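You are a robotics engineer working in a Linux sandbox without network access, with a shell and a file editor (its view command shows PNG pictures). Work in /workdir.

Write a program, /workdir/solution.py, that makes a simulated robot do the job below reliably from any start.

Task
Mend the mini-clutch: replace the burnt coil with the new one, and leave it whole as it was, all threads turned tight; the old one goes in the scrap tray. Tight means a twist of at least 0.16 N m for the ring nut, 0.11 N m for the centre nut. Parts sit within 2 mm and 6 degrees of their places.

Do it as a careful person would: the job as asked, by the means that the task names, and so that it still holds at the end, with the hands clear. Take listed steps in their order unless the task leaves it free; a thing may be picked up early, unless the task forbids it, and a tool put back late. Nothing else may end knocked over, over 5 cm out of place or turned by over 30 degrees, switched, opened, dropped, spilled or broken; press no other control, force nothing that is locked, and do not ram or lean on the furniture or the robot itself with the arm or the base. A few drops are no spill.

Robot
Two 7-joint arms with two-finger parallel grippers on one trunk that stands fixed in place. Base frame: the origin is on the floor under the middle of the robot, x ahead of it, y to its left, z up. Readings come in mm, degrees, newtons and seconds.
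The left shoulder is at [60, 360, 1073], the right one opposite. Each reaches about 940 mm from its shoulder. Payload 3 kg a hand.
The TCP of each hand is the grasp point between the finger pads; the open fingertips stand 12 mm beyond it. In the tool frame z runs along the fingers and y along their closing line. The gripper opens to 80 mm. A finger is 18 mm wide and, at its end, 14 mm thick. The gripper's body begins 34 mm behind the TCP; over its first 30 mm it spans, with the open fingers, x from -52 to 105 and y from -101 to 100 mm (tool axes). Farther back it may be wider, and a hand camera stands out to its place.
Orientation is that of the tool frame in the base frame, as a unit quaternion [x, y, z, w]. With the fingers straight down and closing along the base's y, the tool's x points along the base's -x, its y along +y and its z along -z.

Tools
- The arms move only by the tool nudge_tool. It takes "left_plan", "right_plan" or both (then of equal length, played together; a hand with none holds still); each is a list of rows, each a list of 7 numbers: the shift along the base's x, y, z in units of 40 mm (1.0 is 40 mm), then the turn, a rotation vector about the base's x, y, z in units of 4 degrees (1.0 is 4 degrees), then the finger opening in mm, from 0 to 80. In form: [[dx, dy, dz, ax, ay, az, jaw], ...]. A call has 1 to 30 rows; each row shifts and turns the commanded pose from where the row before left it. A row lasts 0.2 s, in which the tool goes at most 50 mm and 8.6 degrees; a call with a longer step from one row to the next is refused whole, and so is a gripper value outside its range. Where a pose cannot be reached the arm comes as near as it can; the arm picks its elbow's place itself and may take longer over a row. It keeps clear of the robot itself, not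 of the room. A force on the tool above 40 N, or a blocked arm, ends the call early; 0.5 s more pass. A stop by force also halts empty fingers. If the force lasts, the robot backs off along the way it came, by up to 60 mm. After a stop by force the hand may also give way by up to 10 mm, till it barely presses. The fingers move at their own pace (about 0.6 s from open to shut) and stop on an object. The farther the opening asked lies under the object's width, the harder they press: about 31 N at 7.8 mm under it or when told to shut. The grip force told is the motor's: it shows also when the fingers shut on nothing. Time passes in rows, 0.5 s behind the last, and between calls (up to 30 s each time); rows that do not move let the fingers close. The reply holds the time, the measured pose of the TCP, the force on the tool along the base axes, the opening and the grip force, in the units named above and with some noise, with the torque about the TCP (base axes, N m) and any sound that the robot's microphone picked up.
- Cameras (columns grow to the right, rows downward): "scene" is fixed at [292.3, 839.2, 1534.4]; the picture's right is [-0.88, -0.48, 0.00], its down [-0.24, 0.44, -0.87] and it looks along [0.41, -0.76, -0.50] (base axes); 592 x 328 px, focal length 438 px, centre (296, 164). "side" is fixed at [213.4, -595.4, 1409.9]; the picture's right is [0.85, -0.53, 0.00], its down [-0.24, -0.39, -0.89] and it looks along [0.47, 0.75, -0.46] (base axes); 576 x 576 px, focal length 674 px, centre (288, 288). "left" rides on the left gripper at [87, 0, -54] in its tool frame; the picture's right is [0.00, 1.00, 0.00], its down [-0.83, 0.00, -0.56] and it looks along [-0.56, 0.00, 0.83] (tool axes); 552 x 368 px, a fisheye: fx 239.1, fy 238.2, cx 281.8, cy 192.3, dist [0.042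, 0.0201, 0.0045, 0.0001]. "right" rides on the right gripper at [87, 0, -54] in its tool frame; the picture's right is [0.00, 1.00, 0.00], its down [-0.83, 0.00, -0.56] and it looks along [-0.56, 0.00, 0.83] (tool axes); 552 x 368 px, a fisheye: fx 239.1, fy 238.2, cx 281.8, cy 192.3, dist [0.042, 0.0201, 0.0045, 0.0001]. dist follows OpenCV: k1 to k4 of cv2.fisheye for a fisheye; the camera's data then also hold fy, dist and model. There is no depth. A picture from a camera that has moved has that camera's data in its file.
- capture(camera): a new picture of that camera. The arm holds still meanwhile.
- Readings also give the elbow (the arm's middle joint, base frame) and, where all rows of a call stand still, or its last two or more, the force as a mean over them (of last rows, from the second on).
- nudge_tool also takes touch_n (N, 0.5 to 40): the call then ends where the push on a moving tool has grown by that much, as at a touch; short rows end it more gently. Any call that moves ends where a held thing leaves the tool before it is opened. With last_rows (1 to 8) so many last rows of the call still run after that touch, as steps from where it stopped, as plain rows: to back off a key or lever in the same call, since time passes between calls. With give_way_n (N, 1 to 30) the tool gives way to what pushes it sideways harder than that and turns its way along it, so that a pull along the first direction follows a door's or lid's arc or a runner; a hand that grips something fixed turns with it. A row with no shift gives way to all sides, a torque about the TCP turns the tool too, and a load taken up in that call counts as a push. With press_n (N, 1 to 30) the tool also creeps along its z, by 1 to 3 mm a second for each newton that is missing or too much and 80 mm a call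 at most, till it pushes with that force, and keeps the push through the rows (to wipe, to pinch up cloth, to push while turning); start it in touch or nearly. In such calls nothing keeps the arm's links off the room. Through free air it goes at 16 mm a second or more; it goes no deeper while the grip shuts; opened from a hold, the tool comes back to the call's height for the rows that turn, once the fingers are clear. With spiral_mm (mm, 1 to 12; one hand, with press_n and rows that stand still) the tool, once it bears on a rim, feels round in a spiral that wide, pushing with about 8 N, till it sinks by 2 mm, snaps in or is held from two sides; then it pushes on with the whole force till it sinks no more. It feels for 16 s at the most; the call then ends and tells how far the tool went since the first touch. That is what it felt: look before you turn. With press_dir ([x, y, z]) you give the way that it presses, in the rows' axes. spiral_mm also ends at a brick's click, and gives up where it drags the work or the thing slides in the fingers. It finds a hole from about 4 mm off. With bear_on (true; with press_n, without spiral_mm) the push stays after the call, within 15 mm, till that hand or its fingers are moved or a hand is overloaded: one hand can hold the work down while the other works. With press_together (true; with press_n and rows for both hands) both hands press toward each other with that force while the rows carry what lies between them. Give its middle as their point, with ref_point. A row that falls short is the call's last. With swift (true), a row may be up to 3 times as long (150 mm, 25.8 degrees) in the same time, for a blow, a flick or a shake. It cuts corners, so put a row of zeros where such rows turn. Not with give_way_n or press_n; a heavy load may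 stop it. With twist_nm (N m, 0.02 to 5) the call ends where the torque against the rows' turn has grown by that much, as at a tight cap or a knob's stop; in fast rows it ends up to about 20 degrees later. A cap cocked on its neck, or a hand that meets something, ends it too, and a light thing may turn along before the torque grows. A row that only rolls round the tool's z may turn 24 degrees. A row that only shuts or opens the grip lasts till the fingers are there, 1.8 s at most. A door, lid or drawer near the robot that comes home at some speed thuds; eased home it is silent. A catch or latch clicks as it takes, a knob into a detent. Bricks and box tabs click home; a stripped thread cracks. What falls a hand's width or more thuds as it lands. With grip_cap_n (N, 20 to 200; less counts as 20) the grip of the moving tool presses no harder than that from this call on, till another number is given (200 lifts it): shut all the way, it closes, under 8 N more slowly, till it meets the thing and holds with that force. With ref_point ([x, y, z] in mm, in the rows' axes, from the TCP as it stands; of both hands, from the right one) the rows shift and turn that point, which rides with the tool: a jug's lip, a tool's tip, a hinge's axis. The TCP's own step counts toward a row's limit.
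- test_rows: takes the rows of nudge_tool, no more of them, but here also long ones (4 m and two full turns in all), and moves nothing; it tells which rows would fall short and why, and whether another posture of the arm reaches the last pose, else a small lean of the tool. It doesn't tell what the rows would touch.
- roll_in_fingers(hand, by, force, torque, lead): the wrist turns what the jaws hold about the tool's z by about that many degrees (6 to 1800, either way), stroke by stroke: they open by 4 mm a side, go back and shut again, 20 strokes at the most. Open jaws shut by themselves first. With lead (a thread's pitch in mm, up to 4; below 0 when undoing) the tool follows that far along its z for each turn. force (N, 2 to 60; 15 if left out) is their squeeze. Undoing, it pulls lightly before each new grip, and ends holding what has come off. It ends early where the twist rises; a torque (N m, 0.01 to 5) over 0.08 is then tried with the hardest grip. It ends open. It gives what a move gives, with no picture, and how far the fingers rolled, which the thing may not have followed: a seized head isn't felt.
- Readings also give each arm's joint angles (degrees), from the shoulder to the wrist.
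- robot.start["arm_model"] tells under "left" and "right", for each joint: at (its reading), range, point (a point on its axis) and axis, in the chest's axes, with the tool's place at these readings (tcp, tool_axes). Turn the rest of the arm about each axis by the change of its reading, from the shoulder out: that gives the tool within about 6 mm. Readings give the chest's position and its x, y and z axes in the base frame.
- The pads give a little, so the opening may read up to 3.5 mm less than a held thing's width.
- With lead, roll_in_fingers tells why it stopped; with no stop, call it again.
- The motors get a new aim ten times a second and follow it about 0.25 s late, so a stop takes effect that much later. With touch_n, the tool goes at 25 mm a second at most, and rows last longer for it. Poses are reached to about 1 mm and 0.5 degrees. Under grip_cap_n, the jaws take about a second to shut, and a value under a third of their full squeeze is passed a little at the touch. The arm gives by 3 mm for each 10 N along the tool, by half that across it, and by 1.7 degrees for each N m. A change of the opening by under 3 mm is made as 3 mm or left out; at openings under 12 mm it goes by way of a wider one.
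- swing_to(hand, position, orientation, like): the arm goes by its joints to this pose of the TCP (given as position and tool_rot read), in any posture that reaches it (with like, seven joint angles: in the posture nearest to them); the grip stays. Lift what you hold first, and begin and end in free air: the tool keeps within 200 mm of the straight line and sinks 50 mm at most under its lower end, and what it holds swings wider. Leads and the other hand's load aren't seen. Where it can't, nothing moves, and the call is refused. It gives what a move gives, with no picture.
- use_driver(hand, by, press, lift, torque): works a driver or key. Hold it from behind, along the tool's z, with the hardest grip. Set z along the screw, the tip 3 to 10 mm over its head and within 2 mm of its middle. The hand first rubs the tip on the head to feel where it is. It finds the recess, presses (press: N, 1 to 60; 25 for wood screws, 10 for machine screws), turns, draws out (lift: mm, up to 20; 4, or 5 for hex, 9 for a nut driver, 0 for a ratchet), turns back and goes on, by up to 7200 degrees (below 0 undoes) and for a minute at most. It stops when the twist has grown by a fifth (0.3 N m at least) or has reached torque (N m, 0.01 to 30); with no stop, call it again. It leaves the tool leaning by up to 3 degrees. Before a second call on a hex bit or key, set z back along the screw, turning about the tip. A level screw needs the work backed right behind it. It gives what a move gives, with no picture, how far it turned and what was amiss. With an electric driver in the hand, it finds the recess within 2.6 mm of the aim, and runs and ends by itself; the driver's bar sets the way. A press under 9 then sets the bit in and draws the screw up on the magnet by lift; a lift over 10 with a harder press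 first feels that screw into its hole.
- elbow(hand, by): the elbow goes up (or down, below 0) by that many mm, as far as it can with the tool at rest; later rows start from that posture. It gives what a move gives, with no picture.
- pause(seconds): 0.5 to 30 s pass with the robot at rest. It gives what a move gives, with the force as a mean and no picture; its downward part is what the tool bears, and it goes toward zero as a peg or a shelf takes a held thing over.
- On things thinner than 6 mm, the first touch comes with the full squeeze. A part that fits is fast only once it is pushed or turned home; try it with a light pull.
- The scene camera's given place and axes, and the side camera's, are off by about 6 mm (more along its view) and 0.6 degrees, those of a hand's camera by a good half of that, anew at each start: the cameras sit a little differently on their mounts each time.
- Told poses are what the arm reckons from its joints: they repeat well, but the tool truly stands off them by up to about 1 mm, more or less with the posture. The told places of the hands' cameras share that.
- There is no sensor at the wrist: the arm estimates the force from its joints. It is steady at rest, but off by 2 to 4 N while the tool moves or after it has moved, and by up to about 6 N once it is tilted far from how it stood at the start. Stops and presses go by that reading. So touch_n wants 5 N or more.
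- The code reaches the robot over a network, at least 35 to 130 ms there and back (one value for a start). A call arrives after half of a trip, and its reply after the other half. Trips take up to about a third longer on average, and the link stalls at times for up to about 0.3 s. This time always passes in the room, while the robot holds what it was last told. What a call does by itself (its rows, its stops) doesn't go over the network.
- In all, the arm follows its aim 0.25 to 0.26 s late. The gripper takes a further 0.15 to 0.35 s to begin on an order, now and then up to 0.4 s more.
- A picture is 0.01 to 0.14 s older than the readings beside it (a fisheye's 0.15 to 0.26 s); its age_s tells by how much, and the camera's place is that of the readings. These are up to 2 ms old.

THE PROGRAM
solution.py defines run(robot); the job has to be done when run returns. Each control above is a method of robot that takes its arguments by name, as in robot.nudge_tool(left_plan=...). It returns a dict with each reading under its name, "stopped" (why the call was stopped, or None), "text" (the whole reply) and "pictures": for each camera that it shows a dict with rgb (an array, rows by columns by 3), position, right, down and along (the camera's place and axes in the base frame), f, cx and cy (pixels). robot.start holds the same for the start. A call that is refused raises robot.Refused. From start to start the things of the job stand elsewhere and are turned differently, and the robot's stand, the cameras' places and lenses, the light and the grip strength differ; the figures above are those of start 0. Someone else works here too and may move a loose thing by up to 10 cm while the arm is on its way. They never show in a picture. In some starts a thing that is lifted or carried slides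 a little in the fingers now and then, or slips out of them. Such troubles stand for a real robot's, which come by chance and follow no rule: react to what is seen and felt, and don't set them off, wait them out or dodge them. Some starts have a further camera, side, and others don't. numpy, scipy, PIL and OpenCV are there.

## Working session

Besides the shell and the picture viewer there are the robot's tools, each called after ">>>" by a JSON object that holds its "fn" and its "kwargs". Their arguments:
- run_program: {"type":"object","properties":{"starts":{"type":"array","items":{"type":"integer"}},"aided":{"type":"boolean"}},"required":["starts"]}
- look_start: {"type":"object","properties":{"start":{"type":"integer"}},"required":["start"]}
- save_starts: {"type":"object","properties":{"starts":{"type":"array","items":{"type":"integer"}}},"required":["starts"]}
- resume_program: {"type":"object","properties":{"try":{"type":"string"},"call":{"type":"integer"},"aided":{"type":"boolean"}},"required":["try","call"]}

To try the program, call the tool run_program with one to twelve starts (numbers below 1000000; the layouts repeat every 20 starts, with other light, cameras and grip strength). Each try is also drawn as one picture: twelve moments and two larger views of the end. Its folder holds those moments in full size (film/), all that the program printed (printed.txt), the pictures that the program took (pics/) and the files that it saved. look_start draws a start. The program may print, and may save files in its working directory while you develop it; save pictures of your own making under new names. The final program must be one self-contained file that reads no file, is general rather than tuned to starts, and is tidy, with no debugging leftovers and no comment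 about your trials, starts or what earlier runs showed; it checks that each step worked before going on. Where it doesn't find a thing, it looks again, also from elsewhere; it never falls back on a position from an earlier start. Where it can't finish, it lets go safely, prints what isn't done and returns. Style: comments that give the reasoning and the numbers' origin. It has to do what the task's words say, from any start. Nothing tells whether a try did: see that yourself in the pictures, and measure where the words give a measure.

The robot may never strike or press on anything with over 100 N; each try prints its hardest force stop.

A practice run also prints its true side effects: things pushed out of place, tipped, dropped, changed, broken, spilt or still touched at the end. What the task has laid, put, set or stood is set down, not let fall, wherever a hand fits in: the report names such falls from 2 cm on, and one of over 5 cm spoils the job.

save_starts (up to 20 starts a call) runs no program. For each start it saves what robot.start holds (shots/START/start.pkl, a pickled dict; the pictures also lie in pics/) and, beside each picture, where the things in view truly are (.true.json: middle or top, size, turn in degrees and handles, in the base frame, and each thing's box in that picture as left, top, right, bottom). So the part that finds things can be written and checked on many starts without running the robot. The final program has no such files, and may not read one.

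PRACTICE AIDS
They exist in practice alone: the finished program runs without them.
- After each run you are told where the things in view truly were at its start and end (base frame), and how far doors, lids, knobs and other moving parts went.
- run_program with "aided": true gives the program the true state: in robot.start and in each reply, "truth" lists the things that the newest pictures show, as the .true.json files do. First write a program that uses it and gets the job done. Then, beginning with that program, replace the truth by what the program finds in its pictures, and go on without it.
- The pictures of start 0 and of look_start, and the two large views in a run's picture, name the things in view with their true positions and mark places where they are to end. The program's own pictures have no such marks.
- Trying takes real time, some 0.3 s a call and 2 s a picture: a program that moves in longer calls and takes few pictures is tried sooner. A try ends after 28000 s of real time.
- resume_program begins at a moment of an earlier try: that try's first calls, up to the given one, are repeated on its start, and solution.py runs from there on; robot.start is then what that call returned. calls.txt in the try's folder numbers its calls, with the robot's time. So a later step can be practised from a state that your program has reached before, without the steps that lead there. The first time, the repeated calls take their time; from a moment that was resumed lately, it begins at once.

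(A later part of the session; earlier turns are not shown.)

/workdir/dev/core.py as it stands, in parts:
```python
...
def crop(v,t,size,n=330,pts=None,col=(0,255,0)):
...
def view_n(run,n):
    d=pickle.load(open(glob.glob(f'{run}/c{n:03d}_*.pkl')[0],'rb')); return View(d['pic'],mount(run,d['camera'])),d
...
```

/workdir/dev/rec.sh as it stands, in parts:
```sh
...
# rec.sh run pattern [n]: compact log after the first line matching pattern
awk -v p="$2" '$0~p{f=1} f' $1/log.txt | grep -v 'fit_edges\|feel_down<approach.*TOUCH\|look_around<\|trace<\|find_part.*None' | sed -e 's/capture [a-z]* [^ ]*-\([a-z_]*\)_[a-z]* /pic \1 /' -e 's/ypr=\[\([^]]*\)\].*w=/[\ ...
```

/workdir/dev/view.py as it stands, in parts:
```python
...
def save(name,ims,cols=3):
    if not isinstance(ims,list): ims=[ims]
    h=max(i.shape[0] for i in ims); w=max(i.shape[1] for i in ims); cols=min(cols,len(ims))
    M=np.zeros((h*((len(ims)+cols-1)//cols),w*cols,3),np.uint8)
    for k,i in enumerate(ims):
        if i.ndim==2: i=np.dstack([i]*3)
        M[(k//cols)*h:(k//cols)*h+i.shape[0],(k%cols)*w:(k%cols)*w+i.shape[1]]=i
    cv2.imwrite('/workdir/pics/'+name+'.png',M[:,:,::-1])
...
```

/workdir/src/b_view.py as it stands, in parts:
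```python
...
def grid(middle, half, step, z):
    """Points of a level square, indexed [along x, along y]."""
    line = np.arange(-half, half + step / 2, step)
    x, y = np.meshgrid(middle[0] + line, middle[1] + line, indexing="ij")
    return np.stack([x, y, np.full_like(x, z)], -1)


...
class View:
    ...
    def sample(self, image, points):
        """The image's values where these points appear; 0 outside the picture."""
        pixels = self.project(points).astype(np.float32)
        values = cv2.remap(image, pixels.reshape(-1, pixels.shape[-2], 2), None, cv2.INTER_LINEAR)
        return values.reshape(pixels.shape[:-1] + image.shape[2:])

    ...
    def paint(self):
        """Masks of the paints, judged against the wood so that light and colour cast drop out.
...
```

```bash
cd /workdir; for r in runs/052_start1*; do echo "$r: $(grep -h '>> top_of' $r/log.txt | awk '{printf "%s ", $NF}')"; done; echo; grep -n "CARRY\|^##" runs/052_start104/log.txt | head -20
```

```text
runs/052_start100: 0.06 -0.7 -0.27 -0.7 -0.1 -0.7 -0.5 0.3 
runs/052_start101: 0.29 -0.4 0.53 -0.4 0.2 -0.4 0.2 -0.1 
runs/052_start102: -0.15 -0.4 0.53 -0.5 0.2 -0.6 -0.2 -0.4 
runs/052_start103: -0.15 -0.5 0.13 -0.5 0.1 -0.3 -0.3 -0.2 
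runs/052_start104: -0.1 -0.5 1.83 2.03 2.13 1.83 1.83 1.83 2.13 1.83 1.93 1.93 1.93 1.93 1.83 1.83 1.93 1.73 1.93 1.83 1.73 2.13 1.93 
runs/052_start105: -1.05 -0.5 -0.87 -0.6 0.0 -0.6 0.1 -0.2 
runs/052_start106: -0.86 -0.5 -0.17 -0.7 0.0 -0.2 -0.1 -0.2 
runs/052_start107: -0.16 -0.4 9.1 0.53 
runs/052_start108: 0.03 -0.4 -0.4 -0.47 -0.5 
runs/052_start109: -1.0 -0.6 0.13 -0.4 0.1 -0.3 -0.1 -0.3 
runs/052_start110: 1.21 -0.6 -0.07 -0.8 -0.2 -0.6 -0.1 -0.5 
runs/052_start111: -1.17 -0.4 0.63 -0.6 0.0 -0.4 0.2 -0.2 

76:   >> CARRY dust cap
103:   >> CARRY centre nut
156:   >> CARRY clutch plate
168:## the clutch plate slipped out of the fingers; trying again
216:   >> CARRY gap shim
249:   >> CARRY ring nut
299:   >> CARRY pulley
343:   >> CARRY burnt coil
366:   >> CARRY new coil
416:## the new coil stands 1.8 mm off its seat; trying again
462:## the new coil slipped out of the fingers; trying again
528:## the new coil stands 1.8 mm off its seat; trying again
590:## the new coil stands 1.8 mm off its seat; trying again
649:## the new coil stands 1.8 mm off its seat; trying again
714:## the new coil stands 1.9 mm off its seat; trying again
764:## the new coil slipped out of the fingers; trying again
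824:## the new coil stands 1.8 mm off its seat; trying again
887:## the new coil stands 1.9 mm off its seat; trying again
949:## the new coil stands 1.9 mm off its seat; trying again
1012:## the new coil stands 1.7 mm off its seat; trying again
```

```bash
cd /workdir && for s in 107 108; do echo == $s; grep -B14 -A3 -m2 '^## .*slipped' runs/052_start$s/log.txt | grep -v '>> fit_edges' | sed -e 's/; the commanded.*//' -e 's/_carry2.//' | cut -c1-230; done
```

```text
== 107
186 t=376.5 unscrew<pick_from_shaft ringnut l n=17 d=[0.  0.  4.2] jaw=0  p=[720.0, 139.7, 1028.8] ypr=[85.  -0.4 -0.1] F=[1.0, 0.9, -6.2] T=-0.2 w=40.8 g=32.1  
187 t=380.5 regrip<unscrew ringnut l n=15 d=[ 0.  0. -3.] jaw=52  p=[720.0, 139.7, 1028.8] ypr=[144.3  -0.3  -0.1] F=[0.1, 0.8, 0.2] T=-0.07 w=51.7 g=0.0  
188 t=382.4 shut<clasp ringnut l n=2 d=[ 0.   0.2 -0.4] jaw=0 {'grip_cap_n': 200} p=[720.2, 139.9, 1027.9] ypr=[144.8  -0.3  -0. ] F=[0.6, 0.0, -0.1] T=-0.02 w=41.1 g=32.7  
189 t=386.4 unscrew<pick_from_shaft ringnut l n=17 d=[0.  0.  4.2] jaw=0  p=[720.1, 139.7, 1029.4] ypr=[84.9 -0.4 -0.1] F=[1.5, 1.1, -5.8] T=-0.23 w=41.1 g=32.6  
190 t=390.2 regrip<unscrew ringnut l n=15 d=[ 0.  0. -3.] jaw=52  p=[720.1, 140.1, 1029.9] ypr=[144.3  -0.2   0.2] F=[-0.3, 1.9, 1.8] T=-0.11 w=52.0 g=0.1  
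191 t=392.1 shut<clasp ringnut l n=2 d=[-0.1 -0.2 -0.2] jaw=0 {'grip_cap_n': 200} p=[720.2, 140.0, 1029.5] ypr=[144.8  -0.1   0.3] F=[-0.6, 1.8, 2.6] T=-0.11 w=41.1 g=32.8  
192 t=396.1 unscrew<pick_from_shaft ringnut l n=17 d=[0.  0.  4.2] jaw=0  p=[719.9, 139.9, 1030.6] ypr=[84.7 -0.3  0.2] F=[-0.9, -0.2, -5.3] T=-0.29 w=41.1 g=33.2  
193 t=400.3 regrip<unscrew ringnut l n=15 d=[ 0.  0. -3.] jaw=52  p=[720.3, 140.2, 1030.7] ypr=[144.8  -0.3  -0.3] F=[0.3, 2.3, 1.7] T=0.0 w=52.0 g=0.1  
194 t=402.2 shut<clasp ringnut l n=2 d=[-0.3 -0.3  0.2] jaw=0 {'grip_cap_n': 200} p=[719.7, 140.1, 1032.0] ypr=[144.8  -0.4  -0.2] F=[0.5, 1.8, 2.2] T=0.03 w=40.8 g=32.9  
195 t=406.2 unscrew<pick_from_shaft ringnut l n=17 d=[0.  0.  4.2] jaw=0  p=[720.1, 140.2, 1033.2] ypr=[84.7 -0.3 -0.1] F=[-0.6, 0.9, -6.5] T=-0.2 w=40.8 g=32.4  
196 t=410.1 regrip<unscrew ringnut l n=15 d=[ 0.  0. -3.] jaw=52  p=[719.8, 140.0, 1033.2] ypr=[144.7   0.    0. ] F=[0.4, 1.5, 0.0] T=-0.14 w=51.7 g=0.0  
197 t=412.1 shut<clasp ringnut l n=2 d=[ 0.2 -0.1 -1. ] jaw=0 {'grip_cap_n': 200} p=[720.1, 140.0, 1032.0] ypr=[144.7  -0.3  -0.1] F=[0.3, 0.7, 2.4] T=-0.17 w=41.1 g=32.8  
198 t=416.1 unscrew<pick_from_shaft ringnut l n=17 d=[0.  0.  4.2] jaw=0  p=[720.0, 139.9, 1036.4] ypr=[84.6 -0.2  0.1] F=[1.0, 3.3, -0.7] T=-0.16 w=41.1 g=32.6  
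199 t=417.3 pick_from_shaft<ringnut l n=4 d=[ 0.  0. 31.] jaw=0  p=[720.1, 139.3, 1063.2] ypr=[84.5 -0.2  0. ] F=[0.4, 1.5, 0.3] T=-0.04 w=3.9 g=0.0 stopped in row 4 (left hand): the held thing left the tool
## the ring nut slipped out of the fingers; trying again
200 t=419.2 trace<ringnut l n=4 d=[0. 0. 0.] jaw=55  p=[720.2, 139.3, 1063.2] ypr=[84.5 -0.2  0. ] F=[0.2, 1.4, 0.2] T=-0.04 w=54.6 g=0.0  
201 t=421.1 look_around<search ringnut l n=6 d=[ 0.1  0.  39.4] jaw=55  p=[720.1, 139.9, 1102.3] ypr=[59.9 -0.2  0. ] F=[0.0, 2.0, 0.5] T=0.01 w=54.6 g=0.1  
202 capture left take_off-trace-search-look_around_ringnut []
--
317 capture left pick_from_table-look_closely_pulley []
   >> find_part pulley [735.   337.65]
318 t=630.8 look_closely<pick_from_table pulley l n=2 d=[-0.6 -0.1  0. ] jaw=65  p=[733.8, 337.8, 915.6] ypr=[15.1  0.  -0.3] F=[1.6, 2.1, 1.3] T=-0.22 w=64.7 g=0.1  
319 capture left pick_from_table-look_closely_pulley []
   >> find_part pulley [734.79 337.64]
320 t=632.4 settle<grasp pulley l n=4 d=[ -0.2  -0.  -22. ] jaw=65  p=[733.9, 338.0, 894.2] ypr=[15.1  0.  -0.3] F=[0.5, 2.0, 2.2] T=-0.17 w=64.7 g=0.0  
321 t=633.4 settle<grasp pulley l n=2 d=[-0.2 -0.1 -1.8] jaw=65  p=[733.9, 337.8, 891.7] ypr=[15.1  0.  -0.3] F=[0.3, 0.5, 0.9] T=-0.16 w=64.7 g=0.1  
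322 t=635.0 feel_down<grasp pulley l n=5 d=[ -0.2   0.1 -13.1] jaw=65 {'touch_n': 7} p=[733.5, 337.4, 878.7] ypr=[15.1  0.  -0.3] F=[-0.1, 0.6, 2.4] T=-0.08 w=64.7 g=0.1  
323 t=637.0 shut<clasp pulley l n=2 d=[ 0.2  0.5 -0.1] jaw=0 {'grip_cap_n': 200} p=[733.9, 338.3, 878.7] ypr=[15.1  0.  -0.3] F=[0.8, 3.1, 1.3] T=-0.1 w=50.7 g=33.2  
   >> grasp pulley ahead -0.26 w 50.7
324 t=638.5 pick_from_table<pulley l n=4 d=[ 0.  0. 50.] jaw=0  p=[733.5, 338.8, 928.4] ypr=[15.1  0.2 -0.3] F=[0.0, -0.2, -7.6] T=-0.17 w=50.7 g=33.5  
325 t=641.8 arrive<fit pulley l n=12 d=[ -13.5 -198.   165. ] jaw=0  p=[720.0, 140.7, 1094.0] ypr=[15.3 -0.1 -0.2] F=[0.0, 2.4, 0.8] T=-0.12 w=40.8 g=0.0 stopped in row 12 (left hand): the held thing left the tool
## the pulley slipped out of the fingers; trying again
326 t=644.0 trace<pulley l n=4 d=[0. 0. 0.] jaw=65  p=[719.8, 140.6, 1094.2] ypr=[15.2 -0.1 -0.4] F=[-0.6, 1.6, 0.4] T=-0.12 w=64.5 g=0.1  
327 t=645.5 look_around<search pulley l n=5 d=[-0.2 -0.1  8.6] jaw=65  p=[719.5, 140.7, 1102.4] ypr=[ 0.2 -0.1  0.1] F=[-0.3, 0.5, 1.5] T=-0.09 w=64.5 g=0.0  
328 capture left trace-search-look_around_pulley []
== 108
221 capture left take_off-park-look_closely_ringnut []
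   >> find_part ring nut [631.14 355.42]
   >> park ring nut [630.49 354.12] bias [1.45 0.09]
222 t=454.7 take_off pulley l n=17 d=[142.9  34.2 210.7] jaw=55  p=[773.3, 388.1, 1101.7] ypr=[ 0.3 -0.2  0.2] F=[1.8, -1.0, 1.3] T=-0.39 w=54.8 g=0.0  ['stops so far: 1, the hardest at 40 N']
223 capture left take_off_pulley []
   >> CARRY pulley
224 t=457.1 arrive<pick_from_shaft pulley l n=8 d=[ -53.3 -198.1    0. ] jaw=55  p=[720.3, 190.3, 1101.9] ypr=[ 0.5 -0.2  0.2] F=[0.5, 0.2, -1.3] T=-0.12 w=54.8 g=0.0  ['stops so far: 1, the hardest at 40 N']
225 t=459.5 settle<grasp pulley l n=7 d=[  0.    0.  -73.7] jaw=65  p=[720.4, 190.5, 1028.4] ypr=[ 0.5 -0.1  0.2] F=[1.4, 1.2, -0.2] T=-0.16 w=64.8 g=0.1  ['stops so far: 1, the hardest at 40 N']
226 t=460.5 settle<grasp pulley l n=2 d=[-0.3 -0.3 -1.1] jaw=65  p=[720.3, 190.4, 1027.6] ypr=[ 0.5 -0.1  0.2] F=[1.2, 0.7, 0.2] T=0.0 w=64.8 g=0.2  ['stops so far: 1, the hardest at 40 N']
227 t=462.1 feel_down<grasp pulley l n=5 d=[ -0.2  -0.2 -14.1] jaw=65 {'touch_n': 7} p=[720.6, 190.2, 1013.6] ypr=[ 0.5 -0.2  0.2] F=[1.0, 1.4, 1.2] T=-0.24 w=64.8 g=0.1  ['stops so far: 1, the hardest at 40 N']
228 t=464.1 shut<clasp pulley l n=2 d=[-0.5  0.  -0.1] jaw=0 {'grip_cap_n': 200} p=[720.0, 189.9, 1013.7] ypr=[ 0.5 -0.2  0.2] F=[0.7, 1.3, 0.1] T=-0.17 w=50.8 g=31.3  ['stops so far: 1, the hardest at 40 N']
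   >> grasp pulley ahead 0.1 w 50.8
229 t=466.1 pick_from_shaft<pulley l n=10 d=[ 0.  0. 77.] jaw=0  p=[719.6, 190.4, 1072.1] ypr=[ 0.5 -0.1 -0.2] F=[-1.1, 1.0, -0.7] T=-0.31 w=40.8 g=0.1 stopped in row 8 (left hand): the held thing left the tool
## the pulley slipped out of the fingers; trying again
230 t=468.1 trace<pulley l n=4 d=[0. 0. 0.] jaw=65  p=[719.7, 190.2, 1071.9] ypr=[ 0.5  0.  -0.1] F=[-1.4, 0.7, -0.6] T=-0.45 w=64.8 g=0.0  ['stops so far: 1, the hardest at 40 N']
231 t=469.7 look_around<search pulley l n=5 d=[ 0.1 -0.2 30.4] jaw=65  p=[719.6, 189.8, 1102.6] ypr=[-0.  -0.1  0.3] F=[1.3, -0.6, -0.8] T=-0.43 w=64.8 g=0.1  ['stops so far: 1, the hardest at 40 N']
232 capture left take_off-trace-search-look_around_pulley []
--
355 t=698.0 look_closely<pick_from_table ringnut l n=2 d=[ 0.4 -0.2  0. ] jaw=55  p=[630.2, 354.3, 891.7] ypr=[59.8  0.   0. ] F=[0.1, 0.6, -0.2] T=-0.11 w=54.8 g=0.1  ['stops so far: 1, the hardest at 40 N']
356 capture left pick_from_table-look_closely_ringnut []
   >> find_part ring nut [631.54 355.42]
357 t=699.5 settle<grasp ringnut l n=4 d=[  0.    0.2 -22. ] jaw=55  p=[630.1, 354.4, 869.7] ypr=[59.8  0.   0. ] F=[2.3, -1.4, -0.8] T=0.06 w=54.8 g=0.1  ['stops so far: 1, the hardest at 40 N']
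358 t=700.6 settle<grasp ringnut l n=2 d=[ 0.8 -0.3 -1.4] jaw=55  p=[631.6, 353.7, 868.4] ypr=[59.8  0.   0. ] F=[1.2, -1.1, -1.3] T=-0.11 w=54.8 g=0.0  ['stops so far: 1, the hardest at 40 N']
359 t=701.6 settle<grasp ringnut l n=2 d=[-0.7  0.4 -1.6] jaw=55  p=[631.3, 354.9, 866.2] ypr=[59.8  0.   0. ] F=[1.6, -0.4, -1.5] T=-0.18 w=54.8 g=0.0  ['stops so far: 1, the hardest at 40 N']
360 t=702.6 settle<grasp ringnut l n=2 d=[-0.4 -0.8  1.1] jaw=55  p=[630.4, 353.8, 867.7] ypr=[59.8  0.   0. ] F=[1.5, 0.3, -1.6] T=-0.09 w=54.8 g=0.0  ['stops so far: 1, the hardest at 40 N']
361 t=703.6 settle<grasp ringnut l n=2 d=[ 0.5  0.3 -0.9] jaw=55  p=[630.3, 353.7, 866.4] ypr=[59.8  0.   0. ] F=[1.6, 0.4, -1.3] T=-0.06 w=54.8 g=0.1  ['stops so far: 1, the hardest at 40 N']
362 t=705.1 feel_down<grasp ringnut l n=4 d=[  0.6   0.4 -11.1] jaw=55 {'touch_n': 7} p=[631.2, 354.4, 855.9] ypr=[59.8  0.   0. ] F=[0.5, -0.4, -0.2] T=-0.05 w=54.8 g=0.0  ['stops so far: 1, the hardest at 40 N']
363 t=707.0 shut<clasp ringnut l n=2 d=[-0.3 -0.3 -0.6] jaw=0 {'grip_cap_n': 200} p=[631.2, 354.4, 855.6] ypr=[59.8  0.   0. ] F=[0.7, 0.0, -0.6] T=0.06 w=40.8 g=31.2  ['stops so far: 1, the hardest at 40 N']
   >> grasp ring nut ahead -0.4 w 40.8
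364 t=708.4 pick_from_table<ringnut l n=4 d=[ 0.  0. 50.] jaw=0  p=[630.6, 353.9, 905.0] ypr=[59.8 -0.1  0.1] F=[0.8, -0.1, -1.9] T=-0.32 w=40.8 g=30.6  ['stops so far: 1, the hardest at 40 N']
365 t=711.0 arrive<fit ringnut l n=12 d=[  89.2 -163.5  165. ] jaw=0  p=[676.7, 270.0, 1070.2] ypr=[72.8  0.2 -0. ] F=[0.1, 0.8, -1.4] T=-0.22 w=0.0 g=23.9 stopped in row 10 (left hand): the held thing left the tool
## the ring nut slipped out of the fingers; trying again
366 t=713.0 trace<ringnut l n=4 d=[0. 0. 0.] jaw=55  p=[676.6, 270.1, 1070.3] ypr=[72.8  0.2 -0.1] F=[0.7, 1.2, -1.6] T=-0.07 w=55.2 g=0.0  ['stops so far: 1, the hardest at 40 N']
367 t=714.5 look_around<search ringnut l n=4 d=[-0.1  0.1 32.3] jaw=55  p=[677.2, 270.2, 1102.4] ypr=[60.1 -0.1  0.1] F=[0.2, 0.7, -1.4] T=-0.04 w=55.2 g=0.0  ['stops so far: 1, the hardest at 40 N']
368 capture left trace-search-look_around_ringnut []
```

```bash
cd /workdir && cat dev/core.py; cat dev/rec.sh; cat dev/resume_tpl.py; ls runs/052_start107 | sed -n 1,200p | grep -n "trace\|drag" | head -40; grep -m1 -B3 "stops so far" runs/052_start108/log.txt | cut -c1-330
```

```text
import sys,glob,pickle,time,os; sys.path.insert(0,'/workdir/dev')
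DEBUG=False
for f in sorted(glob.glob('/workdir/src/[a-f]_*.py')): exec(open(f).read())
from view import save
np.set_printoptions(suppress=True,precision=2,linewidth=200)
def pk(run,tag,k=-1):
    fs=sorted(glob.glob(f'{run}/c???_{tag}.pkl'))
    return pickle.load(open(fs[k],'rb')) if fs else None
def truth(d,name):
    for t in d['truth']:
        if t['name']==name: return t
def cal(run,side,force=False):
    f=f'{run}/mount_{side}.npy'
    if os.path.exists(f) and not force: return np.load(f)
    ds=[pickle.load(open(f,'rb')) for f in sorted(glob.glob(f'{run}/c*_cal?_{side}.pkl'))]
    p=ds[1]['pic']; spot=np.array(p['position'][:2])+[87,0]
    m=calibrate([View(d['pic'],np.zeros(6)) for d in ds],spot,843.)
    np.save(f,m); return m
RUNS=['/workdir/runs/024_start3']+sorted(glob.glob('/workdir/runs/025_*'))
def crop(v,t,size,n=330,pts=None,col=(0,255,0)):
    t=np.array(t,float); d=t-v.eye; D=np.linalg.norm(d); d/=D
    u=v.axes[:,0]-d*(v.axes[:,0]@d); u/=np.linalg.norm(u); w=np.cross(d,u)
    a=(np.arange(n)+.5)*size/n-size/2
    m=v.project(t+a[None,:,None]*u+a[:,None,None]*w).astype(np.float32)
    im=np.clip(cv2.remap(v.rgb,m,None,cv2.INTER_CUBIC),0,255).astype(np.uint8)
    if pts is not None:
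        q=np.asarray(pts,float).reshape(-1,3)-v.eye; k=D/(q@d)
        for p in np.stack([(q@u)*k,(q@w)*k],-1)*n/size+n/2-.5:
            x,y=int(round(p[0])),int(round(p[1]))
            if 0<=x<n-1 and 0<=y<n-1: im[y:y+2,x:x+2]=col
    return im
def vw(run,tag,k=-1):
    d=pk(run,tag,k)
    if d is None: return None,None
    return View(d['pic'],cal(run,d['camera'])),d
def tcentre(t):
    c=np.array(t['centre'],float)
    if 'coil' in t['name']: c[:2]+=15*heading(t['yaw']+90)
    return c
NAMES=['dust cap','centre nut','clutch plate','gap shim','ring nut','six-rib pulley','new coil']
def tcp_of(d):
    p=d['pic']; A=np.array([p['right'],p['down'],p['along']]).T
    T=np.array([[0,1,0],[-.83,0,-.56],[-.56,0,.83]]).T
    return np.array(p['position'])-A@np.linalg.inv(T)@[87,0,-54]
import re
def mount(run,side):
    ls=[l for l in open(run+'/log.txt') if '>> calibrate [' in l]
    return np.array(re.findall(r'-?\d+\.?\d*',ls[side=='right'].split(']')[0]),float)[:6]
def view_n(run,n):
    d=pickle.load(open(glob.glob(f'{run}/c{n:03d}_*.pkl')[0],'rb')); return View(d['pic'],mount(run,d['camera'])),d
def scores(view,part,xy,z):
    out=[]
    for radius,height,paint in part.colours:
        pts=at_height(np.array([[xy+radius*heading(a) for a in range(0,360,10)]]),z+height)
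        out.append(round(float(view.sample(view.paint[paint],pts).mean()),2))
    return out,round(float(np.prod(out)),2),round(float(fit_edges(view,part.edges,xy,z)[1]),2)
def bench_of(run,pat):
    st=pickle.load(open(sorted(glob.glob(f'{run}/state*{pat}*'))[0],'rb')); b=Bench(np.zeros(2),0); b.__dict__.update(st['bench']); return st,b
#!/bin/bash
# rec.sh run pattern [n]: compact log after the first line matching pattern
awk -v p="$2" '$0~p{f=1} f' $1/log.txt | grep -v 'fit_edges\|feel_down<approach.*TOUCH\|look_around<\|trace<\|find_part.*None' | sed -e 's/capture [a-z]* [^ ]*-\([a-z_]*\)_[a-z]* /pic \1 /' -e 's/ypr=\[\([^]]*\)\].*w=/[\1] w=/' -e 's/; the commanded.*//' -e 's/_carry2.//' -e 's/ t=[0-9.]*//' -e 's/ n=[0-9]* d=\[[^]]*\]//' -e "s/\['stops so far.*//" -e 's/ g=[0-9.]*//' -e 's/  */ /g' | cut -c1-170 | head -${3:-40}

def restore(robot, path):
    r = Logged(robot); job = Job(r); st = _pickle.load(open(path, "rb"))
    parts = {p.name: p for p in (*STACK, BURNT, COIL, PEG)} | {"fallen": FALLEN}
    for k, v in st.items():
        if k in ("lying", "facing", "raised", "bias"): setattr(job, k, {parts[n]: x for n, x in v.items()})
        elif k == "bench":
            job.bench = Bench(np.zeros(2), 0); job.bench.__dict__.update(v)
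        elif k == "hands":
            for h, (m, a, j) in zip((job.left, job.right), v): h.mount, h.axis, h.jaw = m, a, j
        else: setattr(job, k, v)
    return job
def play(job, first, last=None):
    steps = job.steps(); names = [n for n, _ in steps]
    for name, step in steps[names.index(first):names.index(last) + 1 if last else None]:
        try: step()
        except (Trouble, job.robot.Refused) as t:
            print("Stopped:", name, t); job.let_go(job.left); job.let_go(job.right); return
    print("done")
def truths(job, *names, cams=("left", "scene")):
    out = {}
    for c in cams:
        for t in job.robot.r.capture(camera=c).get("truth", []):
            if any(n in t["name"] for n in names): out[t["name"]] = (t["centre"], t.get("yaw"), t.get("tilt"))
    print("TRUTH", out)
27:c202_take_off-_carry2-trace-search-look_around_ringnut.pkl
28:c204_take_off-_carry2-trace-search-look_around_ringnut.pkl
29:c206_take_off-_carry2-trace-search-look_around_ringnut.pkl
30:c208_take_off-_carry2-trace-search-look_around_ringnut.pkl
31:c210_take_off-_carry2-trace-search-look_around_ringnut.pkl
32:c212_take_off-_carry2-trace-search-look_around_ringnut.pkl
46:c328__carry2-trace-search-look_around_pulley.pkl
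47:c330__carry2-trace-search-look_around_pulley.pkl
52:c351__carry2-trace-search-look_around_pulley.pkl
53:c353__carry2-trace-search-look_around_pulley.pkl
54:c364__carry2-trace-search-look_around_pulley.pkl
55:c366__carry2-trace-search-look_around_pulley.pkl
57:c374__carry2-trace-search-look_around_pulley.pkl
58:c376__carry2-trace-search-look_around_pulley.pkl
59:c387__carry2-trace-search-look_around_pulley.pkl
60:c389__carry2-trace-search-look_around_pulley.pkl
61:c391__carry2-trace-search-look_around_pulley.pkl
62:c393__carry2-trace-search-look_around_pulley.pkl
63:c395__carry2-trace-search-look_around_pulley.pkl
64:c397__carry2-trace-search-look_around_pulley.pkl
65:c404__carry2-trace-search-look_around_pulley.pkl
66:c406__carry2-trace-search-look_around_pulley.pkl
67:c408__carry2-trace-search-look_around_pulley.pkl
69:c416__carry2-trace-search-look_around_pulley.pkl
70:c418__carry2-trace-search-look_around_pulley.pkl
71:c420__carry2-trace-search-look_around_pulley.pkl
72:c422__carry2-trace-search-look_around_pulley.pkl
73:c424__carry2-trace-search-look_around_pulley.pkl
74:c426__carry2-trace-search-look_around_pulley.pkl
75:c433__carry2-trace-search-look_around_pulley.pkl
76:c435__carry2-trace-search-look_around_pulley.pkl
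77:c437__carry2-trace-search-look_around_pulley.pkl
78:c448__carry2-trace-search-look_around_pulley.pkl
79:c450__carry2-trace-search-look_around_pulley.pkl
80:c452__carry2-trace-search-look_around_pulley.pkl
81:c454__carry2-trace-search-look_around_pulley.pkl
82:c456__carry2-trace-search-look_around_pulley.pkl
83:c458__carry2-trace-search-look_around_pulley.pkl
84:c465__carry2-trace-search-look_around_pulley.pkl
85:c467__carry2-trace-search-look_around_pulley.pkl
213 t=439.1 settle<lower ringnut l n=2 d=[-0.2  0.4 -1.8] jaw=0  p=[631.1, 353.5, 892.7] ypr=[59.4  0.3  0. ] F=[2.5, -1.0, 0.2] T=0.11 w=40.8 g=30.8  
214 t=440.1 settle<lower ringnut l n=2 d=[ 0.1 -0.5  1.1] jaw=0  p=[631.6, 352.3, 894.0] ypr=[59.4  0.3  0. ] F=[2.8, -0.3, -0.3] T=-0.22 w=40.8 g=30.8  
215 t=441.2 settle<lower ringnut l n=2 d=[-0.4  0.7 -0.7] jaw=0  p=[630.6, 353.5, 893.6] ypr=[59.4  0.3  0. ] F=[2.1, 0.0, -0.9] T=-0.22 w=40.8 g=30.8  
216 t=446.0 feel_down<lower ringnut l n=23 d=[  0.6  -0.5 -44.3] jaw=0 {'touch_n': 5} p=[630.2, 353.7, 855.7] ypr=[59.4  0.3  0. ] F=[1.6, -1.0, -1.0] T=0.02 w=40.8 g=30.7 stopped in row 22 (left hand): the force on the tool passed its limit at 40 N (the readings are from after the stop); the commanded pose is now the me ['stops
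```

View /workdir/runs/052_start107/film.png

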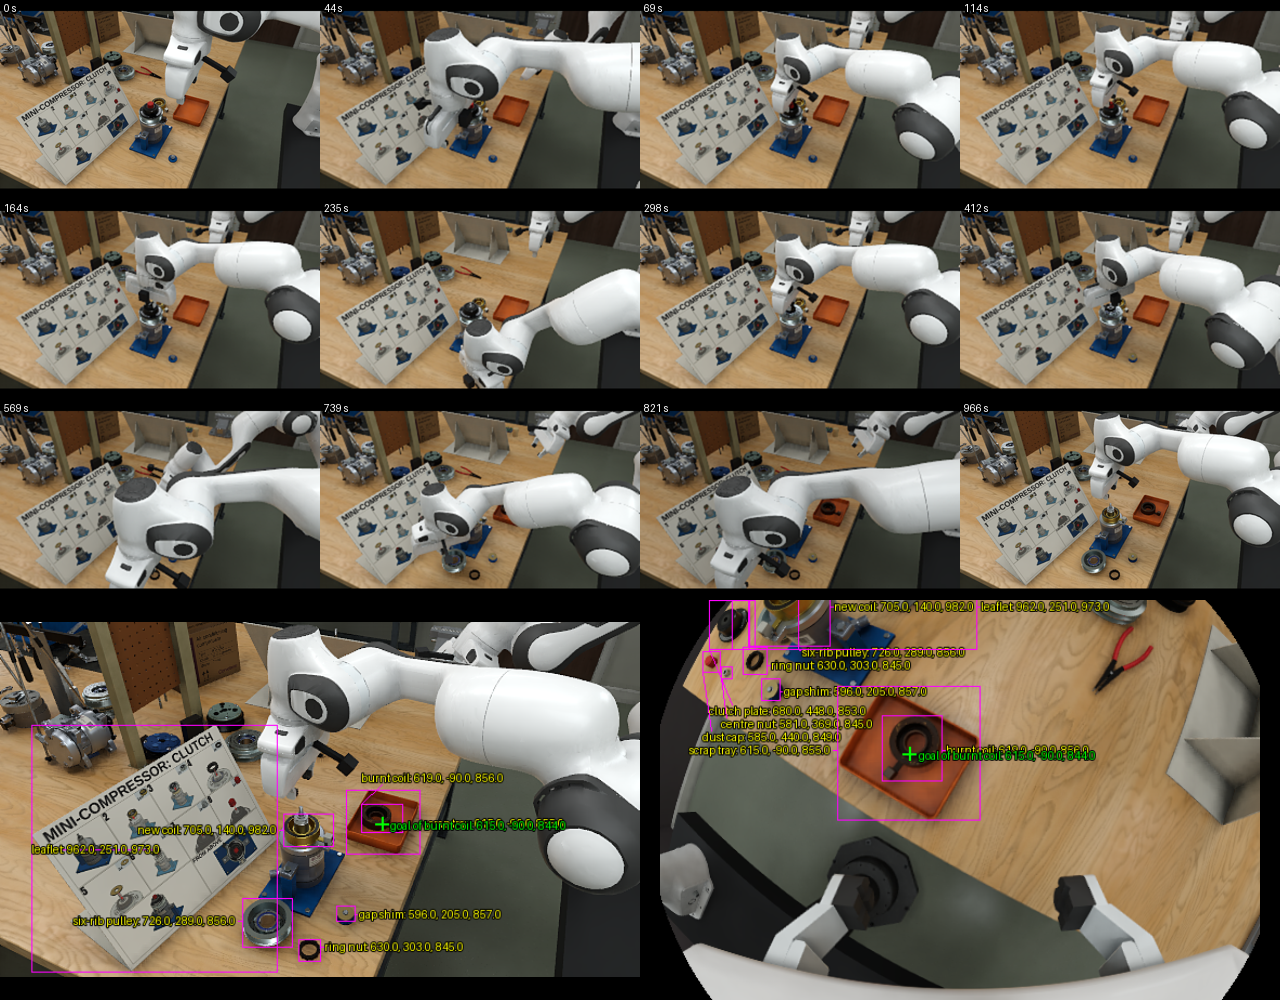

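```bash
cd /workdir && cat dev/view.py; ls runs/052_start107 | grep pulley | head -30; cat > /tmp/v.py <<'EOF'
exec(open('/workdir/dev/core.py').read())
from PIL import Image
run='/workdir/runs/052_start107'
ims=[]
for n,t in ((319,(734.8,337.6,856)),(328,(720,270,856)),(330,(720,270,856)),(467,(726,289,856))):
    v,d=view_n(run,n); ims.append(crop(v,t,200))
row1=np.hstack(ims)
run='/workdir/runs/052_start108'
ims=[]
for n in (368,370,372,376):
    v,d=view_n(run,n); ims.append(crop(v,(660,281,851),160))
Image.fromarray(np.vstack([row1,np.hstack(ims)])).save('/workdir/pics/a1.png')
EOF
python3 /tmp/v.py; dev/rec.sh runs/052_start107 "pulley slipped" 60
```

```text
import sys,json,cv2,numpy as np,pickle
def load(f):
    if f.endswith('.pkl'): return pickle.load(open(f,'rb'))['pic']
    d=json.load(open(f.replace('.png','.json'))); d={k:(np.array(v) if isinstance(v,list) else v) for k,v in d.items()}
    d['rgb']=cv2.imread(f)[:,:,::-1].copy(); return d
def project(c,P):
    d=np.asarray(P,float)-c['position']
    x,y,z=d@c['right'],d@c['down'],d@c['along']
    if 'dist' in c:
        r=np.hypot(x,y)+1e-9; t=np.arctan2(r,z); k=c['dist']
        td=t*(1+k[0]*t**2+k[1]*t**4+k[2]*t**6+k[3]*t**8)
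        return np.stack([c['cx']+c['f']*td*x/r,c['cy']+c['fy']*td*y/r],-1)
    return np.stack([c['cx']+c['f']*x/z,c['cy']+c['f']*y/z],-1)
def ray(c,uv):
    uv=np.asarray(uv,float)
    x=(uv[...,0]-c['cx'])/c['f']; y=(uv[...,1]-c['cy'])/c.get('fy',c['f'])
    if 'dist' in c:
        td=np.hypot(x,y)+1e-9; t=td.copy(); k=c['dist']
        for _ in range(12): t=td/(1+k[0]*t**2+k[1]*t**4+k[2]*t**6+k[3]*t**8)
        x,y,z=np.sin(t)*x/td,np.sin(t)*y/td,np.cos(t)
    else: z=np.ones_like(x)
    d=x[...,None]*c['right']+y[...,None]*c['down']+z[...,None]*c['along']
    return d/np.linalg.norm(d,axis=-1,keepdims=True)
def plane(c,o,u,v,w,h,res):
    a=(np.arange(int(w/res))+.5)*res-w/2; b=(np.arange(int(h/res))+.5)*res-h/2
    P=np.array(o)+a[None,:,None]*np.array(u)+b[:,None,None]*np.array(v)
    m=project(c,P).astype(np.float32)
    return cv2.remap(c['rgb'],m[...,0],m[...,1],cv2.INTER_CUBIC)
def look(c,target,size=120,n=700):
    """perspective crop looking at target, upright"""
    t=np.array(target,float); d=t-c['position']; d/=np.linalg.norm(d)
    u=np.cross(d,[0,0,1.]); 
    if np.linalg.norm(u)<.1: u=np.array([0,-1.,0])
    u/=np.linalg.norm(u); v=np.cross(d,u)
    return plane(c,t,u,v,size,size,size/n)
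def save(name,ims,cols=3):
    if not isinstance(ims,list): ims=[ims]
    h=max(i.shape[0] for i in ims); w=max(i.shape[1] for i in ims); cols=min(cols,len(ims))
    M=np.zeros((h*((len(ims)+cols-1)//cols),w*cols,3),np.uint8)
    for k,i in enumerate(ims):
        if i.ndim==2: i=np.dstack([i]*3)
        M[(k//cols)*h:(k//cols)*h+i.shape[0],(k%cols)*w:(k%cols)*w+i.shape[1]]=i
    cv2.imwrite('/workdir/pics/'+name+'.png',M[:,:,::-1])
def look_ov(c,target,size,n,circles=(),pts=()):
    t=np.array(target,float); d=t-c['position']; D=np.linalg.norm(d); d/=D
    u=np.cross(d,[0,0,1.]); u/=np.linalg.norm(u); v=np.cross(d,u)
    im=plane(c,t,u,v,size,size,size/n).copy()
    def pr(P):
        q=np.asarray(P,float)-c['position']; k=D/(q@d)
        return np.stack([(q@u)*k,(q@v)*k],-1)*n/size+n/2-.5
    a=np.linspace(0,2*np.pi,48,endpoint=False)
    for (x,y,z,r) in circles:
        for p in pr(np.stack([x+r*np.cos(a),y+r*np.sin(a),z+0*a],-1)): cv2.circle(im,(int(round(p[0])),int(round(p[1]))),1,(0,255,0),-1)
    for P in pts:
        p=pr(P); cv2.drawMarker(im,(int(round(p[0])),int(round(p[1]))),(255,0,255),0,8)
    return im
c237_take_off_pulley.pkl
c255_take_off-_carry2-park-look_closely_pulley.pkl
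c317__carry2-pick_from_table-look_closely_pulley.pkl
c319__carry2-pick_from_table-look_closely_pulley.pkl
c328__carry2-trace-search-look_around_pulley.pkl
c330__carry2-trace-search-look_around_pulley.pkl
c335__carry2-pick_from_table-look_closely_pulley.pkl
c337__carry2-pick_from_table-look_closely_pulley.pkl
c339__carry2-pick_from_table-look_closely_pulley.pkl
c341__carry2-pick_from_table-look_closely_pulley.pkl
c351__carry2-trace-search-look_around_pulley.pkl
c353__carry2-trace-search-look_around_pulley.pkl
c364__carry2-trace-search-look_around_pulley.pkl
c366__carry2-trace-search-look_around_pulley.pkl
c371__carry2-pick_from_table-look_closely_pulley.pkl
c374__carry2-trace-search-look_around_pulley.pkl
c376__carry2-trace-search-look_around_pulley.pkl
c387__carry2-trace-search-look_around_pulley.pkl
c389__carry2-trace-search-look_around_pulley.pkl
c391__carry2-trace-search-look_around_pulley.pkl
c393__carry2-trace-search-look_around_pulley.pkl
c395__carry2-trace-search-look_around_pulley.pkl
c397__carry2-trace-search-look_around_pulley.pkl
c404__carry2-trace-search-look_around_pulley.pkl
c406__carry2-trace-search-look_around_pulley.pkl
c408__carry2-trace-search-look_around_pulley.pkl
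c413__carry2-pick_from_table-look_closely_pulley.pkl
c416__carry2-trace-search-look_around_pulley.pkl
c418__carry2-trace-search-look_around_pulley.pkl
c420__carry2-trace-search-look_around_pulley.pkl
## the pulley slipped out of the fingers; trying again
328 pic look_around []
 >> find_part pulley [720.8 287.6]
330 pic look_around []
 >> find_part pulley [722.85 284.6 ]
 >> search pulley [722.85 284.6 ]
331 approach<pick_from_table pulley l jaw=65 p=[722.6, 284.4, 1102.2] [-44.9 0. 0. ] w=64.5 
332 feel_down<approach pulley l jaw=65 {'touch_n': 8} p=[722.7, 284.3, 952.5] [-44.9 0. 0. ] w=64.5 
333 feel_down<approach pulley l jaw=65 {'touch_n': 8} p=[723.0, 284.3, 917.7] [-44.9 0. 0. ] w=64.5 
 >> approach pulley yaw -45
334 look_closely<pick_from_table pulley l jaw=65 p=[722.6, 285.7, 915.9] [-44.9 0. 0. ] w=64.5 
335 pic look_closely []
 >> find_part pulley [725.85 293.3 ]
336 look_closely<pick_from_table pulley l jaw=65 p=[724.9, 295.0, 915.4] [-44.9 0. 0. ] w=64.5 
337 pic look_closely []
 >> find_part pulley [724.57 290.46]
338 look_closely<pick_from_table pulley l jaw=65 p=[723.9, 291.8, 915.8] [-44.9 0. 0. ] w=64.5 
339 pic look_closely []
 >> find_part pulley [723.28 294.32]
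340 look_closely<pick_from_table pulley l jaw=65 p=[722.2, 295.4, 915.7] [-44.9 0. 0. ] w=64.5 
341 pic look_closely []
 >> find_part pulley [724. 294.38]
342 settle<grasp pulley l jaw=65 p=[722.9, 296.0, 893.5] [-44.9 0. 0. ] w=64.5 
343 settle<grasp pulley l jaw=65 p=[724.1, 295.5, 892.5] [-44.9 0. 0. ] w=64.5 
344 settle<grasp pulley l jaw=65 p=[723.4, 294.9, 891.2] [-44.9 0. 0. ] w=64.5 
345 settle<grasp pulley l jaw=65 p=[724.3, 295.3, 891.3] [-44.9 0. 0. ] w=64.5 
346 settle<grasp pulley l jaw=65 p=[723.5, 295.9, 891.3] [-44.9 0. 0. ] w=64.5 
347 feel_down<grasp pulley l jaw=65 {'touch_n': 7} p=[723.7, 295.5, 885.4] [-44.9 0. 0. ] w=64.5 TOUCH 
348 feel_down<grasp pulley l jaw=65 {'touch_n': 7} p=[723.6, 295.4, 885.3] [-44.9 0. 0. ] w=64.5 TOUCH 
## the fingers do not go round the pulley; trying again
351 pic look_around []
 >> find_part pulley [725.05 286.6 ]
353 pic look_around []
 >> find_part pulley [722.7 288.5]
 >> search pulley [722.7 288.5]
354 approach<drag pulley l jaw=0 p=[742.4, 323.4, 1102.2] [14.8 -0.1 -0. ] w=0.0 
355 feel_down<approach pulley l jaw=0 {'touch_n': 8} p=[742.9, 323.8, 951.7] [14.8 -0.1 -0. ] w=0.0 
356 feel_down<approach pulley l jaw=0 {'touch_n': 8} p=[742.5, 323.2, 927.4] [14.8 -0.1 -0. ] w=0.0 
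 >> approach pulley yaw 15
357 feel_down<drag pulley l jaw=0 {'touch_n': 6} p=[742.7, 323.4, 885.3] [14.8 0. 0. ] w=0.0 TOUCH 
358 feel_down<drag pulley l jaw=0 {'touch_n': 6} p=[742.8, 323.4, 885.3] [14.8 -0.1 -0. ] w=0.0 TOUCH 
359 drag<trace pulley l jaw=0 p=[742.9, 323.5, 885.2] [14.8 -0.1 -0. ] w=0.0 
360 drag<trace pulley l jaw=0 {'touch_n': 20} p=[774.7, 379.4, 880.2] [14.8 0. -0.1] w=0.0 
361 drag<trace pulley l jaw=0 p=[774.6, 379.5, 910.7] [14.8 -0.1 -0. ] w=0.0 
## the pulley had to be slid into the open; trying again
364 pic look_around []
 >> find_part pulley [724.4 288.4]
366 pic look_around []
 >> find_part pulley [723.15 289.55]
 >> search pulley [723.15 289.55]
367 approach<pick_from_table pulley l jaw=65 p=[723.0, 289.9, 1102.1] [45. 0.1 0. ] w=64.2 
368 feel_down<approach pulley l jaw=65 {'touch_n': 8} p=[723.8, 289.3, 952.7] [45. 0.1 0. ] w=64.2 
369 feel_down<approach pulley l jaw=65 {'touch_n': 8} p=[723.9, 289.4, 916.9] [45. 0.1 0. ] w=64.2 
 >> approach pulley yaw 45
370 look_closely<pick_from_table pulley l jaw=65 p=[722.7, 289.8, 916.4] [45. 0.1 0. ] w=64.2 
371 pic look_closely []
## the pulley is not where it was; trying again
374 pic look_around []
 >> find_part pulley [724.85 288.35]
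376 pic look_around []
```

View /workdir/pics/a1.png

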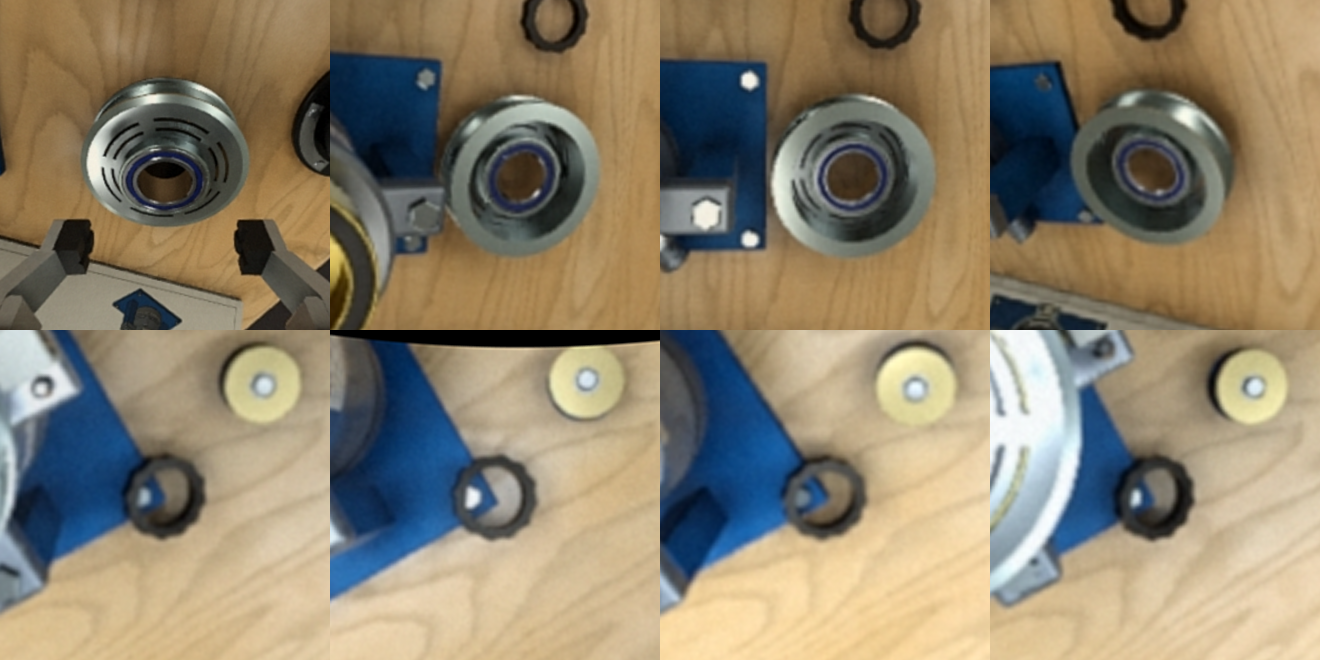

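```bash
cd /workdir && rm -rf src_old5 && cp -r src src_old5 && cat dev/slip3.py; cat > /tmp/v.py <<'EOF'
exec(open('/workdir/dev/core.py').read())
from PIL import Image
rows=[]
for run,ns,t in (('/workdir/runs/052_start108',(368,370,372,374),(690,230,848)),('/workdir/runs/052_start107',(328,330,202,204),(700,180,848))):
    a=[];b=[]
    for n in ns:
        v,d=view_n(run,n); pts=grid(t,130,0.8,t[2])
        a.append(v.sample(v.rgb,pts).astype(np.uint8))
        m=np.stack([v.sample(v.paint[k],pts) for k in ('ground','grey','blue')],-1)
        b.append((m*255).astype(np.uint8))
    rows+= [np.hstack(a),np.hstack(b)]
Image.fromarray(np.vstack(rows)).save('/workdir/pics/a1.png')
EOF
python3 /tmp/v.py
```

```text
# experiment: let go of some parts once, close beside the compressor, to practise the recovery
_rng = None; _done = set(); _plan = None
_ferry = Job.ferry
def _ferry2(self, hand, xy, yaw):
    global _rng, _plan
    if _rng is None:
        _rng = np.random.default_rng(SEED + int(self.robot.start["pictures"]["left"]["rgb"].astype(int).sum()))
        _plan = {(n, ph) for n in WHICH for ph in (False, True) if _rng.random() < CHANCE}
        print("PLAN", sorted(_plan))
    part = hand.held; hand.go(); p = hand.aim[:3].copy()
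    _ferry(self, hand, xy, yaw)
    key = (part.name, bool(np.linalg.norm(xy - self.axis) < 10))
    if key in _done or part.lean < 0 or key not in _plan: return hand
    _done.add(key)
    rows = hand.rows; pos = p + 40 * np.cumsum(np.array(rows)[:, :3], 0)
    far = np.linalg.norm(pos[:, :2] - self.axis, axis=1)
    ok = [k for k in range(len(rows)) if NEAR < far[k] < FAR]
    if not ok: return hand
    k = _rng.choice(ok); jaw = min(80, part.width + 14)
    hand.rows = rows[:k + 1]
    for j in range(max(k - 2, 0), len(hand.rows)): hand.rows[j] = [*hand.rows[j][:6], jaw]
    hand.jaw = jaw; hand.held = None; hand.wait(4).run()
    hand.sync(turn=True)
    raise Missed(f"EXPERIMENT let go of the {part.name} ({'fit' if key[1] else 'off'}) at {far[k]:.0f}")
Job.ferry = _ferry2
WHICH = ("dust cap", "centre nut", "gap shim", "ring nut", "burnt coil"); CHANCE = 0.35; NEAR, FAR = 20, 150; SEED = 1
SEED = 3; WHICH = ("gap shim", "ring nut", "burnt coil", "pulley", "clutch plate", "new coil"); CHANCE = 0.25; NEAR, FAR = 60, 140
```

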